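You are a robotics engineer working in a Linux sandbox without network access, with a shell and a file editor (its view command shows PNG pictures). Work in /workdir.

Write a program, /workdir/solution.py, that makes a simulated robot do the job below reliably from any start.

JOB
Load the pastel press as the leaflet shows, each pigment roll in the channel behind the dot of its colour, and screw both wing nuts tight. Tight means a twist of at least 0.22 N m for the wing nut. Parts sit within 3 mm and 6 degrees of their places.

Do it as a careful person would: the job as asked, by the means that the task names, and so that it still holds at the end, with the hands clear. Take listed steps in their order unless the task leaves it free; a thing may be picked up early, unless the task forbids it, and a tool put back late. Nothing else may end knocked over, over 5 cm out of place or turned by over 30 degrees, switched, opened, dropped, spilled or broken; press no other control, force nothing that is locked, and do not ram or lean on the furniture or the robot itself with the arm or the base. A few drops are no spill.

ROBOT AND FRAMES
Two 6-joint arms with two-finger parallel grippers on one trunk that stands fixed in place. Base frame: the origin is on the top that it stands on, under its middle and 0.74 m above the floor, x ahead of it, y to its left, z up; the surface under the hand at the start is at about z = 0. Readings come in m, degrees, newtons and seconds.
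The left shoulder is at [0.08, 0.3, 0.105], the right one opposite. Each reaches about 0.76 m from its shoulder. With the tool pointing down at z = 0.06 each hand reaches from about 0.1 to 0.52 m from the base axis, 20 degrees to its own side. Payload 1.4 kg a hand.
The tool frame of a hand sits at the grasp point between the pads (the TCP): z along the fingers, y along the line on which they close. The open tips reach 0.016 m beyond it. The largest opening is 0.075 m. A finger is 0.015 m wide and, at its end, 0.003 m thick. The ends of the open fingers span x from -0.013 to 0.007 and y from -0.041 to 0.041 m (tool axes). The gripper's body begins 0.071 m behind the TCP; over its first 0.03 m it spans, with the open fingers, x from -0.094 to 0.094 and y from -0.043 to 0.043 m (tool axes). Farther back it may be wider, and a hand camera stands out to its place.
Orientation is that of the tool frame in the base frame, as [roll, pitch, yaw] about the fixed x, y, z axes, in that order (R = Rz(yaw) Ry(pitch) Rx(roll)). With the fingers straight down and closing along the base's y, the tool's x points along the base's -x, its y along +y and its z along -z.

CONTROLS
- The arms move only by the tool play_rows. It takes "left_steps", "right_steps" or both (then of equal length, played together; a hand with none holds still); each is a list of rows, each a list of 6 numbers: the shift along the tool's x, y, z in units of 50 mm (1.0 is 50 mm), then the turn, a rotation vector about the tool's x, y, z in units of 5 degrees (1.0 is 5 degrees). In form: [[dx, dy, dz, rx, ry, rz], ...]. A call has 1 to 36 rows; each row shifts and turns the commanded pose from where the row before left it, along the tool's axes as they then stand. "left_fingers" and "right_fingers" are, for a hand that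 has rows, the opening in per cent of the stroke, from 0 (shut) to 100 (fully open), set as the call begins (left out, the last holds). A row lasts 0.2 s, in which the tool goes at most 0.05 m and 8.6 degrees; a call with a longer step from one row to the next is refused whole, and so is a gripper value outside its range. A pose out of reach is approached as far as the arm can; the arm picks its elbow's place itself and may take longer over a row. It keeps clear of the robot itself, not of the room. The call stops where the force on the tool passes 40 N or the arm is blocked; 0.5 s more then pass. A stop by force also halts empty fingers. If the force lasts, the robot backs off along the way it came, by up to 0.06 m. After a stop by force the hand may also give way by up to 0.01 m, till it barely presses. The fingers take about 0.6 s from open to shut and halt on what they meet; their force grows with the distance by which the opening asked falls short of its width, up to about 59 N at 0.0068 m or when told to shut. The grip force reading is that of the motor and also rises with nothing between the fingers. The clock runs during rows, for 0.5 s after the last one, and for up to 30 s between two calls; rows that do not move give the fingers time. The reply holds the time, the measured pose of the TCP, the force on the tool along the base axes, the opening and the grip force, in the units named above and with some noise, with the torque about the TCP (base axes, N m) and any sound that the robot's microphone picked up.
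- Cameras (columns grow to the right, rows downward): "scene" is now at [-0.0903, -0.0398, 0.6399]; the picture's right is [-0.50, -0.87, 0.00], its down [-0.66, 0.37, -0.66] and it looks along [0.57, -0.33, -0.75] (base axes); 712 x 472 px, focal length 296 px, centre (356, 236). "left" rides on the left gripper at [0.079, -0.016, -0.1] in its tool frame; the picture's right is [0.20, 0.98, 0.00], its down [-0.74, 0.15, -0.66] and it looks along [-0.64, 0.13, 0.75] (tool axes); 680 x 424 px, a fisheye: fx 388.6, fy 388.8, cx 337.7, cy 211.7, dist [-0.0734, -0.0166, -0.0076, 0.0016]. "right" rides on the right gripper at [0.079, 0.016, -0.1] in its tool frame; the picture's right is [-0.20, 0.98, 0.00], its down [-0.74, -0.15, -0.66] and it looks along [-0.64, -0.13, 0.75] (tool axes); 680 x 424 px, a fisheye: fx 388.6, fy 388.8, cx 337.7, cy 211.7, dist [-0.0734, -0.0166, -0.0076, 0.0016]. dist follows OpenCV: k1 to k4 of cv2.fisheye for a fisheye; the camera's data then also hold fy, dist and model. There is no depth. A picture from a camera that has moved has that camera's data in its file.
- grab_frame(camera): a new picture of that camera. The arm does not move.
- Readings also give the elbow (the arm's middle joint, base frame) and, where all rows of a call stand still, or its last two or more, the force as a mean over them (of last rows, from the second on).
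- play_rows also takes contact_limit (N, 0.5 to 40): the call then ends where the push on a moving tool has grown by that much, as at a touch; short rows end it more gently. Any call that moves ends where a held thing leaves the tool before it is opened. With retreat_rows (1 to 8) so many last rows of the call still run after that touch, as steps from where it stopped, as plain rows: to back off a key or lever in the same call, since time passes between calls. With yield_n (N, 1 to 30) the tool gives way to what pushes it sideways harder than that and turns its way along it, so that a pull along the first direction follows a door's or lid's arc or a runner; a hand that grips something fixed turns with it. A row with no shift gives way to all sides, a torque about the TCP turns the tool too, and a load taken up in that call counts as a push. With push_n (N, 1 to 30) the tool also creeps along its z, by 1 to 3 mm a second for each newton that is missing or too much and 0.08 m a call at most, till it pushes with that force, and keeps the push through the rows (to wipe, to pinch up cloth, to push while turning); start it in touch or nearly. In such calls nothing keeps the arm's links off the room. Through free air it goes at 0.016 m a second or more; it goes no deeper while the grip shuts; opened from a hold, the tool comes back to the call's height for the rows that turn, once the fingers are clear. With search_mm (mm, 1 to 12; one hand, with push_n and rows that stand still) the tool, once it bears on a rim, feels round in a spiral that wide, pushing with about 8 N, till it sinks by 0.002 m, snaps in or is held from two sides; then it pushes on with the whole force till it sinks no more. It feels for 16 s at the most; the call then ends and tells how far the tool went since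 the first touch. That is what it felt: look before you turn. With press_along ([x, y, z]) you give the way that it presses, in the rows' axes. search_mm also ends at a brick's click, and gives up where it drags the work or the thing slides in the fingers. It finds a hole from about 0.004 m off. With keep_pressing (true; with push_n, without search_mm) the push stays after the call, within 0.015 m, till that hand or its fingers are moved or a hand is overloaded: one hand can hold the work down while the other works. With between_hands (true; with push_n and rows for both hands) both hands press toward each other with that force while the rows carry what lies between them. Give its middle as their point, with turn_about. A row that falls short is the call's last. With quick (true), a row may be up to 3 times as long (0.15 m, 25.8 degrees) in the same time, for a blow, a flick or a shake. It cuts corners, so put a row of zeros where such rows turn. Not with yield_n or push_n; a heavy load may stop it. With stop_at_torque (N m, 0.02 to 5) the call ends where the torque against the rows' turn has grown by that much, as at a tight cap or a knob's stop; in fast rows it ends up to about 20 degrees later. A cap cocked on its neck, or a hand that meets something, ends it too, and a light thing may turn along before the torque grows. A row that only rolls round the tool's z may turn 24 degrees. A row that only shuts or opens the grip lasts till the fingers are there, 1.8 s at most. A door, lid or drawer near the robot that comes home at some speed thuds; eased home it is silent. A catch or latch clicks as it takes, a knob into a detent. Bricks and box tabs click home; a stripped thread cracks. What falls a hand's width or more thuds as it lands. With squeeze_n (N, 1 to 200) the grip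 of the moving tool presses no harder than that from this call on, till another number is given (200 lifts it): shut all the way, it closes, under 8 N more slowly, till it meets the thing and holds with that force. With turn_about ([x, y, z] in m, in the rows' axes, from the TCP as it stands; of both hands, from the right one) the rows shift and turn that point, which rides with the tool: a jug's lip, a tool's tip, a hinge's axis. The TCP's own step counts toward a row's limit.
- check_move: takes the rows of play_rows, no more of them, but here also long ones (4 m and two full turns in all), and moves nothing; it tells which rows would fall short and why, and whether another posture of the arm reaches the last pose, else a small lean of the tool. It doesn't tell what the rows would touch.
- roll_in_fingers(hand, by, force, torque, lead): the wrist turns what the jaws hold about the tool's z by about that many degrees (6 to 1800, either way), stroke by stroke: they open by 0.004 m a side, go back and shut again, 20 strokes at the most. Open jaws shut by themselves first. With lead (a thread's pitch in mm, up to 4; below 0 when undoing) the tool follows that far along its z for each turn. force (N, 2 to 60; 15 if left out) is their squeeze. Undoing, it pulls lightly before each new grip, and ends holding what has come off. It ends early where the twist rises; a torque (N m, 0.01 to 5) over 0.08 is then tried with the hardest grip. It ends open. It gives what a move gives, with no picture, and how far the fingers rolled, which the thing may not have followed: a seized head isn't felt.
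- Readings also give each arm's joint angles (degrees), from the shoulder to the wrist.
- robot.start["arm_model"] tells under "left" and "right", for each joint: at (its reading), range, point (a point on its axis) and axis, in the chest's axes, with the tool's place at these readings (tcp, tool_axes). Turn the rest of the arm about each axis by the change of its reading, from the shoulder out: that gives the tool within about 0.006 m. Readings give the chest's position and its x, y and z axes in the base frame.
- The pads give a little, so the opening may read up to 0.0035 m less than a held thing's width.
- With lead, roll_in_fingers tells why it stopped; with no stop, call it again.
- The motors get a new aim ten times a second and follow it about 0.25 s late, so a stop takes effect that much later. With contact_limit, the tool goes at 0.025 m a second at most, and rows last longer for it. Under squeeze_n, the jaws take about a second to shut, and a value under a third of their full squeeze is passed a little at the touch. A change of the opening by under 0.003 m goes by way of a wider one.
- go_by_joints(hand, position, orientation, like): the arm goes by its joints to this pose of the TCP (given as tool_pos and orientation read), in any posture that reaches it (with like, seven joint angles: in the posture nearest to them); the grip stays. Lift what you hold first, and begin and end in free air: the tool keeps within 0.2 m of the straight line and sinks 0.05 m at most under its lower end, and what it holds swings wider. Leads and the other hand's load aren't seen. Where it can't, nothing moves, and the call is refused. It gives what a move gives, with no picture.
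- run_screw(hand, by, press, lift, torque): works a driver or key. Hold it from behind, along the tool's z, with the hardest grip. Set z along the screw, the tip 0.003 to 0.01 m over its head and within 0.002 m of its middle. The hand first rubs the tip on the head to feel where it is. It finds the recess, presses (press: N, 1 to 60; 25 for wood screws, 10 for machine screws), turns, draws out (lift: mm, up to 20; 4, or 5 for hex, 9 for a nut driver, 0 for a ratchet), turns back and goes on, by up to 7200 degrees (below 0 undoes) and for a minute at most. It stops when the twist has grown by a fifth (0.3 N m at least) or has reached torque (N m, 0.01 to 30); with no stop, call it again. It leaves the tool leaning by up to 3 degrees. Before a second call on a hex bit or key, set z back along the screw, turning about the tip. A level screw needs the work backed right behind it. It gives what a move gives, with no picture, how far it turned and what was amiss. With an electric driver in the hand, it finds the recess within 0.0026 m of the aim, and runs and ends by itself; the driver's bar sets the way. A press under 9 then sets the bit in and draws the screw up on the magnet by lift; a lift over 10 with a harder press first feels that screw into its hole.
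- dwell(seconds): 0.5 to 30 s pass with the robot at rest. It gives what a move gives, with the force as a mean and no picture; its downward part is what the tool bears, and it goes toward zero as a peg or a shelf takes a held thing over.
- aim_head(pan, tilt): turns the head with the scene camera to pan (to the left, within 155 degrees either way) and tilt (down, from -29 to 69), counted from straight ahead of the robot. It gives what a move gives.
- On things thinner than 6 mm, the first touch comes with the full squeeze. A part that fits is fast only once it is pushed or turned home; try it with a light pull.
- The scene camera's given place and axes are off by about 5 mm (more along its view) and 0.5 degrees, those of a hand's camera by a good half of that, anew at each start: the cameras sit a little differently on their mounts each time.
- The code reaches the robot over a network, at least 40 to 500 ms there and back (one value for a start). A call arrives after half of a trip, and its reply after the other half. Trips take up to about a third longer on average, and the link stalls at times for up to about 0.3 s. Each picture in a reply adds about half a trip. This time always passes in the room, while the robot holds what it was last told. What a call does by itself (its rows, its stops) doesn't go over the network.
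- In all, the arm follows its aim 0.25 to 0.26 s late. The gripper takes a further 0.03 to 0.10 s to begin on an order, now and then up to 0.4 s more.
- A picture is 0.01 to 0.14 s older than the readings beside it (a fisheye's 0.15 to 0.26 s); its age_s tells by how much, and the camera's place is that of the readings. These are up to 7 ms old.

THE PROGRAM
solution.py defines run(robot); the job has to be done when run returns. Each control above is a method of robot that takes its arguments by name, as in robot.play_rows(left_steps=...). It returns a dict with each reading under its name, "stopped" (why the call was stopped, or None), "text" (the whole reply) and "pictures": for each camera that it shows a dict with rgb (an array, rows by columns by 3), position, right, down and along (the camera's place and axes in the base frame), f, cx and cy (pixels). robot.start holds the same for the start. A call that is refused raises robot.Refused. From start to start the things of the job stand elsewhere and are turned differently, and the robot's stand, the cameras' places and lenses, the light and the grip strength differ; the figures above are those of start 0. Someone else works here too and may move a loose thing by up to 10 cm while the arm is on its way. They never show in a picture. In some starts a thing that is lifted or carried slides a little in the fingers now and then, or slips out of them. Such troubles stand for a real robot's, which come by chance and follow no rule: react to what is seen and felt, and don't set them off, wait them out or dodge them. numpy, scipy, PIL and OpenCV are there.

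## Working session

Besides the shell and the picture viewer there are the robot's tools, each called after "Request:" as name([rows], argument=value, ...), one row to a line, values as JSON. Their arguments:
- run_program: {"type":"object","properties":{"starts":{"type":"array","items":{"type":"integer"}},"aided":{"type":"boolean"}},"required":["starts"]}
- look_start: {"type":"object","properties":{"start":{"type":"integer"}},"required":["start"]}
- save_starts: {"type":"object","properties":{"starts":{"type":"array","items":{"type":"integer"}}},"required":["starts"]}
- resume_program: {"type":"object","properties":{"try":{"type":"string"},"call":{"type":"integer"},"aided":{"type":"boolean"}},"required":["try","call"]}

Start 0 reads:
time_s: 0.0
left_tool_pos: [0.3977, 0.2943, 0.1181]
left_orientation: [-179.3, -0.5, -179.9]
left_force: [0.0, -0.3, 0.7]
left_ft_torque: [0.03, -0.03, 0.01]
left_opening: 0.0752
left_gripper_force: 0.0
left_joint angles: [0.5, 25.1, 0.0, 75.4, 79.9, 89.3, 0.7]
left_elbow: [0.1892, 0.3006, 0.3437]
right_tool_pos: [0.3967, -0.2945, 0.1234]
right_orientation: [179.1, -1.5, -179.8]
right_force: [-0.1, -0.2, -0.1]
right_ft_torque: [0.0, -0.01, -0.03]
right_opening: 0.0747
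right_gripper_force: 0.0
right_joint angles: [0.4, 25.9, 0.0, 73.3, 82.3, 89.1, 0.2]
right_elbow: [0.1971, -0.298, 0.3415]
chest position: [0.0001, 0.0, 0.1049]
chest axes: [[1.0, 0.0, 0.0], [0.0, 1.0, 0.0], [0.0, 0.0, 1.0]]
head pan, tilt: [-29.8, 49.0]
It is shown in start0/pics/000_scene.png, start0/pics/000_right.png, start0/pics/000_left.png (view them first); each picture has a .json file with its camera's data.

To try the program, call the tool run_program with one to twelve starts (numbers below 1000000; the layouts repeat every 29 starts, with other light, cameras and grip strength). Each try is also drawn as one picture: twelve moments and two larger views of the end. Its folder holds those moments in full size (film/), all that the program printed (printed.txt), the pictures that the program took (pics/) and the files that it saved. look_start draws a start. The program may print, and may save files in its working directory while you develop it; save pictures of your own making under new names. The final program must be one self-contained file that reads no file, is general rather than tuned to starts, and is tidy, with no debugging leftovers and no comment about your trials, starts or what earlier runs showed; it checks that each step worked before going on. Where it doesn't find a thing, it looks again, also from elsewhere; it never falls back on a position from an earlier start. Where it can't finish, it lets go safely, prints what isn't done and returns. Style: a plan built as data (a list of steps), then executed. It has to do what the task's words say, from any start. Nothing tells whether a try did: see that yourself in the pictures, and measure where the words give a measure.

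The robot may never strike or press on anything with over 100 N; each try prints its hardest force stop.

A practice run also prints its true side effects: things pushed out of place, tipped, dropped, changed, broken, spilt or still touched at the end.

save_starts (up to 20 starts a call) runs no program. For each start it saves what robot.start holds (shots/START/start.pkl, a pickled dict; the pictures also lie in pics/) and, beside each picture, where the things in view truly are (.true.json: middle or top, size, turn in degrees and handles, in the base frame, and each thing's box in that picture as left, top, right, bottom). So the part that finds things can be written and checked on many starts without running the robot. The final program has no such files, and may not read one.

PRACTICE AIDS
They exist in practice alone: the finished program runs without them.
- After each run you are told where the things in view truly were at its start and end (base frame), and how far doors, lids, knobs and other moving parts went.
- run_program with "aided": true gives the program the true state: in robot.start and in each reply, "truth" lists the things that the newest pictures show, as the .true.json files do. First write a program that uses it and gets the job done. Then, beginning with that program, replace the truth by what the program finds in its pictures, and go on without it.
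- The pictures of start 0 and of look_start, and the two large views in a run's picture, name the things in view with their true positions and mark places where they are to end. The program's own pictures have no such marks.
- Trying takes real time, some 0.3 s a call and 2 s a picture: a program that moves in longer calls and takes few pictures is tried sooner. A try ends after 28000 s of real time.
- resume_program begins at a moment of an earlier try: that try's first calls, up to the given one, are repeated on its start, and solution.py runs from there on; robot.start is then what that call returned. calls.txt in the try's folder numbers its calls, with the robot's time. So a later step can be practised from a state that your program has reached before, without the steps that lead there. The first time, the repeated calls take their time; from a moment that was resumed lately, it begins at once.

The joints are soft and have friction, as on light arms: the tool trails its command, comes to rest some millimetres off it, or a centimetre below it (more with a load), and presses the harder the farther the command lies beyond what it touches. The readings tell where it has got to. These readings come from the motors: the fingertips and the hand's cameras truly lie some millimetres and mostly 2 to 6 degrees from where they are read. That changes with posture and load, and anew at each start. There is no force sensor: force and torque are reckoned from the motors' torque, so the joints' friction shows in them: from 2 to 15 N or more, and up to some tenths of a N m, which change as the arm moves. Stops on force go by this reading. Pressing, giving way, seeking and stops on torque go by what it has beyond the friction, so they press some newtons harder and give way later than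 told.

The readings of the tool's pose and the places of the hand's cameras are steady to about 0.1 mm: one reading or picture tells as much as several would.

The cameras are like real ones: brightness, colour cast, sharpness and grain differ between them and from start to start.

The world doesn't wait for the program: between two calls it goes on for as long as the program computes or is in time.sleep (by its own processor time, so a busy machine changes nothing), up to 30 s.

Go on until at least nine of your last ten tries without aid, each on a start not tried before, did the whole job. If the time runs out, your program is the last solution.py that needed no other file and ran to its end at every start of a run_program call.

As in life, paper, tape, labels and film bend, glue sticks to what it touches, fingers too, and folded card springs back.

```bash
cd /workdir; ls -laR . | head -50; cat start0/pics/*.json; nproc; free -g; python3 -V
```

```text
.:
total 16
drwxr-xr-x  4 agent agent 4096 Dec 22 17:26 .
drwxr-xr-x 22 root  root  4096 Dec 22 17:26 ..
drwxr-xr-x  2 agent agent 4096 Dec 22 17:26 pics
drwxr-xr-x  3 agent agent 4096 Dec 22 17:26 start0

./pics:
total 8
drwxr-xr-x 2 agent agent 4096 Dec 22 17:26 .
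drwxr-xr-x 4 agent agent 4096 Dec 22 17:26 ..

./start0:
total 12
drwxr-xr-x 3 agent agent 4096 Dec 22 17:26 .
drwxr-xr-x 4 agent agent 4096 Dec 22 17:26 ..
drwxr-xr-x 2 agent agent 4096 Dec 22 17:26 pics

./start0/pics:
total 1156
drwxr-xr-x 2 agent agent   4096 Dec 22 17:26 .
drwxr-xr-x 3 agent agent   4096 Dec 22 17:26 ..
-rw-r--r-- 1 agent agent    275 Jan  1  1970 000_left.json
-rw-r--r-- 1 agent agent 358391 Jan  1  1970 000_left.png
-rw-r--r-- 1 agent agent    277 Jan  1  1970 000_right.json
-rw-r--r-- 1 agent agent 362638 Jan  1  1970 000_right.png
-rw-r--r-- 1 agent agent    200 Jan  1  1970 000_scene.json
-rw-r--r-- 1 agent agent 435420 Jan  1  1970 000_scene.png
{"position": [0.32, 0.2799, 0.2204], "right": [-0.2046, 0.9788, -0.0107], "down": [0.7431, 0.1624, 0.6492], "along": [0.6371, 0.1249, -0.7606], "f": 388.6, "cx": 337.7, "cy": 211.7, "fy": 388.8, "dist": [-0.0734, -0.0166, -0.0076, 0.0016], "model": "fisheye", "age_s": 0.204}{"position": [0.3197, -0.2787, 0.2251], "right": [0.2002, 0.9797, 0.0095], "down": [0.7552, -0.1605, 0.6356], "along": [0.6242, -0.1201, -0.772], "f": 388.6, "cx": 337.7, "cy": 211.7, "fy": 388.8, "dist": [-0.0734, -0.0166, -0.0076, 0.0016], "model": "fisheye", "age_s": 0.176}{"position": [-0.0903, -0.0398, 0.6399], "right": [-0.4963, -0.8681, 0.0], "down": [-0.655, 0.3745, -0.6563], "along": [0.5698, -0.3257, -0.7545], "f": 296.3, "cx": 356.0, "cy": 236.0, "age_s": 0.052}2
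               total        used        free      shared  buff/cache   available
Mem:               3           0           3           0           0           3
Swap:              0           0           0
Python 3.13.15
```

View /workdir/start0/pics/000_scene.png

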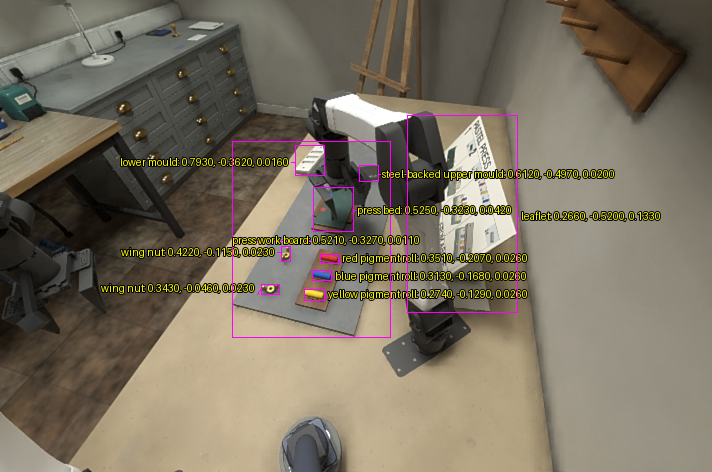

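View /workdir/start0/pics/000_right.png

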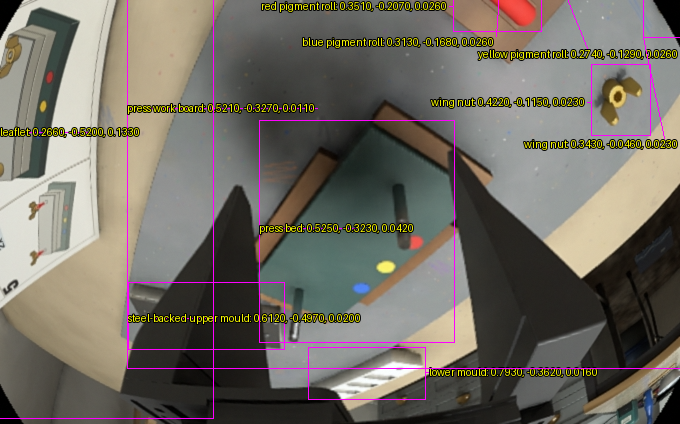

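View /workdir/start0/pics/000_left.png

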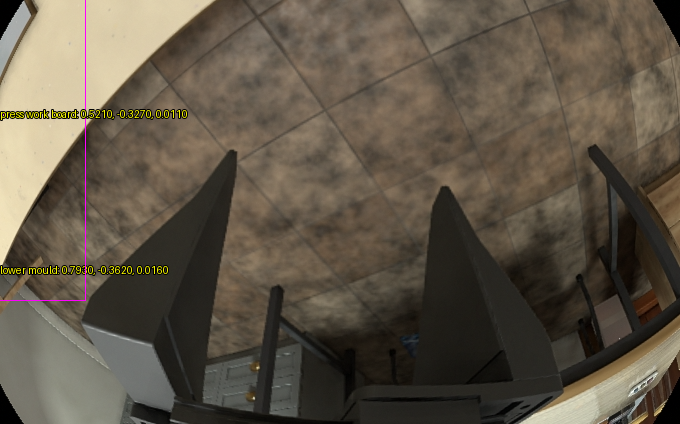

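Request:
save_starts(starts=[0,1,2,3,4,5,6,7,8,9,10,11,12,13,14,15,16,17,18,19])

```text
shots/0: start.pkl, pics/000_scene.true.json, pics/000_right.true.json, pics/000_left.true.json
shots/1: start.pkl, pics/000_scene.true.json, pics/000_right.true.json, pics/000_left.true.json
shots/2: start.pkl, pics/000_scene.true.json, pics/000_right.true.json, pics/000_left.true.json
shots/3: start.pkl, pics/000_scene.true.json, pics/000_right.true.json, pics/000_left.true.json
shots/4: start.pkl, pics/000_scene.true.json, pics/000_right.true.json, pics/000_left.true.json
shots/5: start.pkl, pics/000_scene.true.json, pics/000_right.true.json, pics/000_left.true.json
shots/6: start.pkl, pics/000_scene.true.json, pics/000_right.true.json, pics/000_left.true.json
shots/7: start.pkl, pics/000_scene.true.json, pics/000_right.true.json, pics/000_left.true.json
shots/8: start.pkl, pics/000_scene.true.json, pics/000_right.true.json, pics/000_left.true.json
shots/9: start.pkl, pics/000_scene.true.json, pics/000_right.true.json, pics/000_left.true.json
shots/10: start.pkl, pics/000_scene.true.json, pics/000_right.true.json, pics/000_left.true.json
shots/11: start.pkl, pics/000_scene.true.json, pics/000_right.true.json, pics/000_left.true.json
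shots/12: start.pkl, pics/000_scene.true.json, pics/000_right.true.json, pics/000_left.true.json
shots/13: start.pkl, pics/000_scene.true.json, pics/000_right.true.json, pics/000_left.true.json
shots/14: start.pkl, pics/000_scene.true.json, pics/000_right.true.json, pics/000_left.true.json
shots/15: start.pkl, pics/000_scene.true.json, pics/000_right.true.json, pics/000_left.true.json
shots/16: start.pkl, pics/000_scene.true.json, pics/000_right.true.json, pics/000_left.true.json
shots/17: start.pkl, pics/000_scene.true.json, pics/000_right.true.json, pics/000_left.true.json
shots/18: start.pkl, pics/000_scene.true.json, pics/000_right.true.json, pics/000_left.true.json
shots/19: start.pkl, pics/000_scene.true.json, pics/000_right.true.json, pics/000_left.true.json
```

Request:
look_start(start=1)

```text
time_s: 0.0
left_tool_pos: [0.3984, 0.2958, 0.1198]
left_orientation: [-179.7, -0.4, -179.8]
left_force: [0.4, -0.3, -0.2]
left_ft_torque: [0.01, 0.02, 0.0]
left_opening: 0.0752
left_gripper_force: 0.1
left_joint angles: [0.5, 25.2, 0.0, 74.9, 80.3, 89.7, 0.7]
left_elbow: [0.1929, 0.3, 0.3485]
right_tool_pos: [0.3946, -0.2948, 0.1256]
right_orientation: [179.4, -1.9, 179.6]
right_force: [0.3, 1.2, 1.1]
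right_ft_torque: [-0.01, 0.04, 0.0]
right_opening: 0.075
right_gripper_force: 0.0
right_joint angles: [0.4, 25.9, 0.0, 73.0, 83.1, 89.4, 0.8]
right_elbow: [0.1914, -0.299, 0.3435]
chest position: [-0.0002, 0.0001, 0.1049]
chest axes: [[1.0, 0.0, 0.0], [0.0, 1.0, 0.0], [0.0, 0.0, 1.0]]
head pan, tilt: [-33.3, 56.1]
pictures: runs/002_start1/pics/000_scene.png, runs/002_start1/pics/000_right.png, runs/002_start1/pics/000_left.png
```

```bash
cd /workdir; python3 -c "
import pickle,json
d=pickle.load(open('shots/0/start.pkl','rb'))
for k,v in d.items():
    if k=='pictures':
        for c,p in v.items(): print(c,{a:(b if a!='rgb' else b.shape) for a,b in p.items()})
    else: print(k,repr(v))
"; cat shots/0/pics/000_scene.true.json; ls shots/0/pics; pip list 2>/dev/null
```

```text
stopped None
text 'time_s: 0.0\nleft_tool_pos: [0.3977, 0.2943, 0.1181]\nleft_orientation: [-179.3, -0.5, -179.9]\nleft_force: [0.0, -0.3, 0.7]\nleft_ft_torque: [0.03, -0.03, 0.01]\nleft_opening: 0.0752\nleft_gripper_force: 0.0\nleft_joint angles: [0.5, 25.1, 0.0, 75.4, 79.9, 89.3, 0.7]\nleft_elbow: [0.1892, 0.3006, 0.3437]\nright_tool_pos: [0.3967, -0.2945, 0.1234]\nright_orientation: [179.1, -1.5, -179.8]\nright_force: [-0.1, -0.2, -0.1]\nright_ft_torque: [0.0, -0.01, -0.03]\nright_opening: 0.0747\nright_gripper_force: 0.0\nright_joint angles: [0.4, 25.9, 0.0, 73.3, 82.3, 89.1, 0.2]\nright_elbow: [0.1971, -0.298, 0.3415]\nchest position: [0.0001, 0.0, 0.1049]\nchest axes: [[1.0, 0.0, 0.0], [0.0, 1.0, 0.0], [0.0, 0.0, 1.0]]\nhead pan, tilt: [-29.8, 49.0]'
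time_s 0.0
left_tool_pos [0.3977, 0.2943, 0.1181]
left_orientation [-179.3, -0.5, -179.9]
left_force [0.0, -0.3, 0.7]
left_ft_torque [0.03, -0.03, 0.01]
left_opening 0.0752
left_gripper_force 0.0
left_joint angles [0.5, 25.1, 0.0, 75.4, 79.9, 89.3, 0.7]
left_elbow [0.1892, 0.3006, 0.3437]
right_tool_pos [0.3967, -0.2945, 0.1234]
right_orientation [179.1, -1.5, -179.8]
right_force [-0.1, -0.2, -0.1]
right_ft_torque [0.0, -0.01, -0.03]
right_opening 0.0747
right_gripper_force 0.0
right_joint angles [0.4, 25.9, 0.0, 73.3, 82.3, 89.1, 0.2]
right_elbow [0.1971, -0.298, 0.3415]
chest position [0.0001, 0.0, 0.1049]
chest axes [[1.0, 0.0, 0.0], [0.0, 1.0, 0.0], [0.0, 0.0, 1.0]]
head pan, tilt [-29.8, 49.0]
scene {'position': array([-0.0903, -0.0398,  0.6399]), 'right': array([-0.4963, -0.8681,  0.    ]), 'down': array([-0.655 ,  0.3745, -0.6563]), 'along': array([ 0.5698, -0.3257, -0.7545]), 'f': 296.3, 'cx': 356.0, 'cy': 236.0, 'age_s': 0.052, 'rgb': (472, 712, 3)}
right {'position': array([ 0.3197, -0.2787,  0.2251]), 'right': array([0.2002, 0.9797, 0.0095]), 'down': array([ 0.7552, -0.1605,  0.6356]), 'along': array([ 0.6242, -0.1201, -0.772 ]), 'f': 388.6, 'cx': 337.7, 'cy': 211.7, 'fy': 388.8, 'dist': array([-0.0734, -0.0166, -0.0076,  0.0016]), 'model': 'fisheye', 'age_s': 0.176, 'rgb': (424, 680, 3)}
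left {'position': array([0.32  , 0.2799, 0.2204]), 'right': array([-0.2046,  0.9788, -0.0107]), 'down': array([0.7431, 0.1624, 0.6492]), 'along': array([ 0.6371,  0.1249, -0.7606]), 'f': 388.6, 'cx': 337.7, 'cy': 211.7, 'fy': 388.8, 'dist': array([-0.0734, -0.0166, -0.0076,  0.0016]), 'model': 'fisheye', 'age_s': 0.204, 'rgb': (424, 680, 3)}
arm_model {'left': {'at': [0.53, 25.13, 0.0, 75.44, 79.94, 89.34, 0.66], 'range': [[-148.0, 173.0], [-88.0, 118.0], [0.0, 0.0], [2.0, 175.0], [-88.0, 88.0], [2.0, 178.0], [-118.0, 118.0]], 'point': [[0.06, 0.3, -0.0409], [0.08, 0.2998, 0.0], [0.08, 0.2998, 0.0], [0.1921, 0.2988, 0.239], [0.4439, 0.2964, 0.2531], [0.4828, 0.2961, 0.1787], [0.443, 0.296, 0.1438]], 'axis': [[0.0, 0.0, -1.0], [0.0093, 1.0, 0.0], [0.0, 0.0, 0.0], [0.0093, 1.0, 0.0], [0.0093, 1.0, 0.0], [0.9999, -0.0093, -0.0089], [0.009, 0.0115, 0.9999]], 'slides': [False, False, False, False, False, False, False], 'tcp': [0.3978, 0.2944, 0.0132], 'tool_axes': [[-1.0, -0.0022, 0.009], [-0.0023, 0.9999, -0.0114], [-0.009, -0.0115, -0.9999]]}, 'right': {'at': [0.45, 25.95, 0.0, 73.28, 82.3, 89.09, 0.24], 'range': [[-148.0, 173.0], [-88.0, 118.0], [0.0, 0.0], [2.0, 175.0], [-88.0, 88.0], [2.0, 178.0], [-118.0, 118.0]], 'point': [[0.06, -0.3, -0.0409], [0.08, -0.2998, 0.0], [0.08, -0.2998, 0.0], [0.1955, -0.2989, 0.2374], [0.4469, -0.297, 0.2574], [0.4845, -0.2967, 0.1824], [0.444, -0.2965, 0.1481]], 'axis': [[0.0, 0.0, 1.0], [-0.0078, 1.0, 0.0], [0.0, 0.0, 0.0], [-0.0078, 1.0, 0.0], [-0.0078, 1.0, 0.0], [-0.9996, -0.0078, 0.0265], [-0.0266, 0.0156, -0.9995]], 'slides': [False, False, False, False, False, False, False], 'tcp': [0.3966, -0.2946, 0.0184], 'tool_axes': [[-0.9996, -0.0035, 0.0265], [-0.0031, 0.9999, 0.0157], [-0.0266, 0.0156, -0.9995]]}}
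{"time_s": 0.0, "things": [{"name": "lower mould", "centre": [0.793, -0.362, 0.016], "size": [0.166, 0.058, 0.018], "yaw": -52.0, "tilt": 10, "foot_top_z": [0.0, 0.032], "box": [295, 145, 324, 175]}, {"name": "steel-backed upper mould", "centre": [0.612, -0.497, 0.02], "size": [0.166, 0.058, 0.02], "yaw": -109.0, "tilt": 0, "foot_top_z": [0.01, 0.03], "box": [359, 165, 378, 181]}, {"name": "blue pigment roll", "centre": [0.313, -0.168, 0.026], "size": [0.016, 0.045, 0.016], "yaw": 135.0, "tilt": 0, "foot_top_z": [0.018, 0.034], "box": [312, 270, 331, 280]}, {"name": "yellow pigment roll", "centre": [0.274, -0.129, 0.026], "size": [0.016, 0.045, 0.016], "yaw": 135.0, "tilt": 0, "foot_top_z": [0.018, 0.034], "box": [304, 289, 324, 300]}, {"name": "red pigment roll", "centre": [0.351, -0.207, 0.026], "size": [0.016, 0.045, 0.016], "yaw": 135.0, "tilt": 0, "foot_top_z": [0.018, 0.034], "box": [320, 254, 338, 263]}, {"name": "wing nut", "centre": [0.422, -0.115, 0.023], "size": [0.041, 0.018, 0.025], "yaw": 135.0, "tilt": 0, "foot_top_z": [0.01, 0.035], "box": [281, 246, 290, 261]}, {"name": "wing nut", "centre": [0.343, -0.046, 0.023], "size": [0.041, 0.018, 0.025], "yaw": 70.0, "tilt": 0, "foot_top_z": [0.01, 0.035], "box": [261, 284, 279, 294]}, {"name": "press work board", "centre": [0.521, -0.327, 0.011], "size": [0.76, 0.3, 0.021], "yaw": 135.0, "tilt": 0, "foot_top_z": [0.0, 0.021], "box": [232, 141, 390, 337]}, {"name": "press bed", "centre": [0.525, -0.323, 0.042], "size": [0.19, 0.092, 0.064], "yaw": 135.0, "tilt": 0, "foot_top_z": [0.01, 0.074], "box": [313, 187, 353, 231]}, {"name": "leaflet", "centre": [0.266, -0.52, 0.133], "size": [0.42, 0.193, 0.265], "yaw": 143.0, "tilt": 0, "foot_top_z": [0.0, 0.265], "box": [407, 115, 517, 312]}]}000_left.json
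000_left.png
000_left.true.json
000_right.json
000_right.png
000_right.true.json
000_scene.json
000_scene.png
000_scene.true.json
```

Request:
save_starts(starts=[20,21,22,23,24,25,26,27,28])

```text
shots/20: start.pkl, pics/000_scene.true.json, pics/000_right.true.json, pics/000_left.true.json
shots/21: start.pkl, pics/000_scene.true.json, pics/000_right.true.json, pics/000_left.true.json
shots/22: start.pkl, pics/000_scene.true.json, pics/000_right.true.json, pics/000_left.true.json
shots/23: start.pkl, pics/000_scene.true.json, pics/000_right.true.json, pics/000_left.true.json
shots/24: start.pkl, pics/000_scene.true.json, pics/000_right.true.json, pics/000_left.true.json
shots/25: start.pkl, pics/000_scene.true.json, pics/000_right.true.json, pics/000_left.true.json
shots/26: start.pkl, pics/000_scene.true.json, pics/000_right.true.json, pics/000_left.true.json
shots/27: start.pkl, pics/000_scene.true.json, pics/000_right.true.json, pics/000_left.true.json
shots/28: start.pkl, pics/000_scene.true.json, pics/000_right.true.json, pics/000_left.true.json
```

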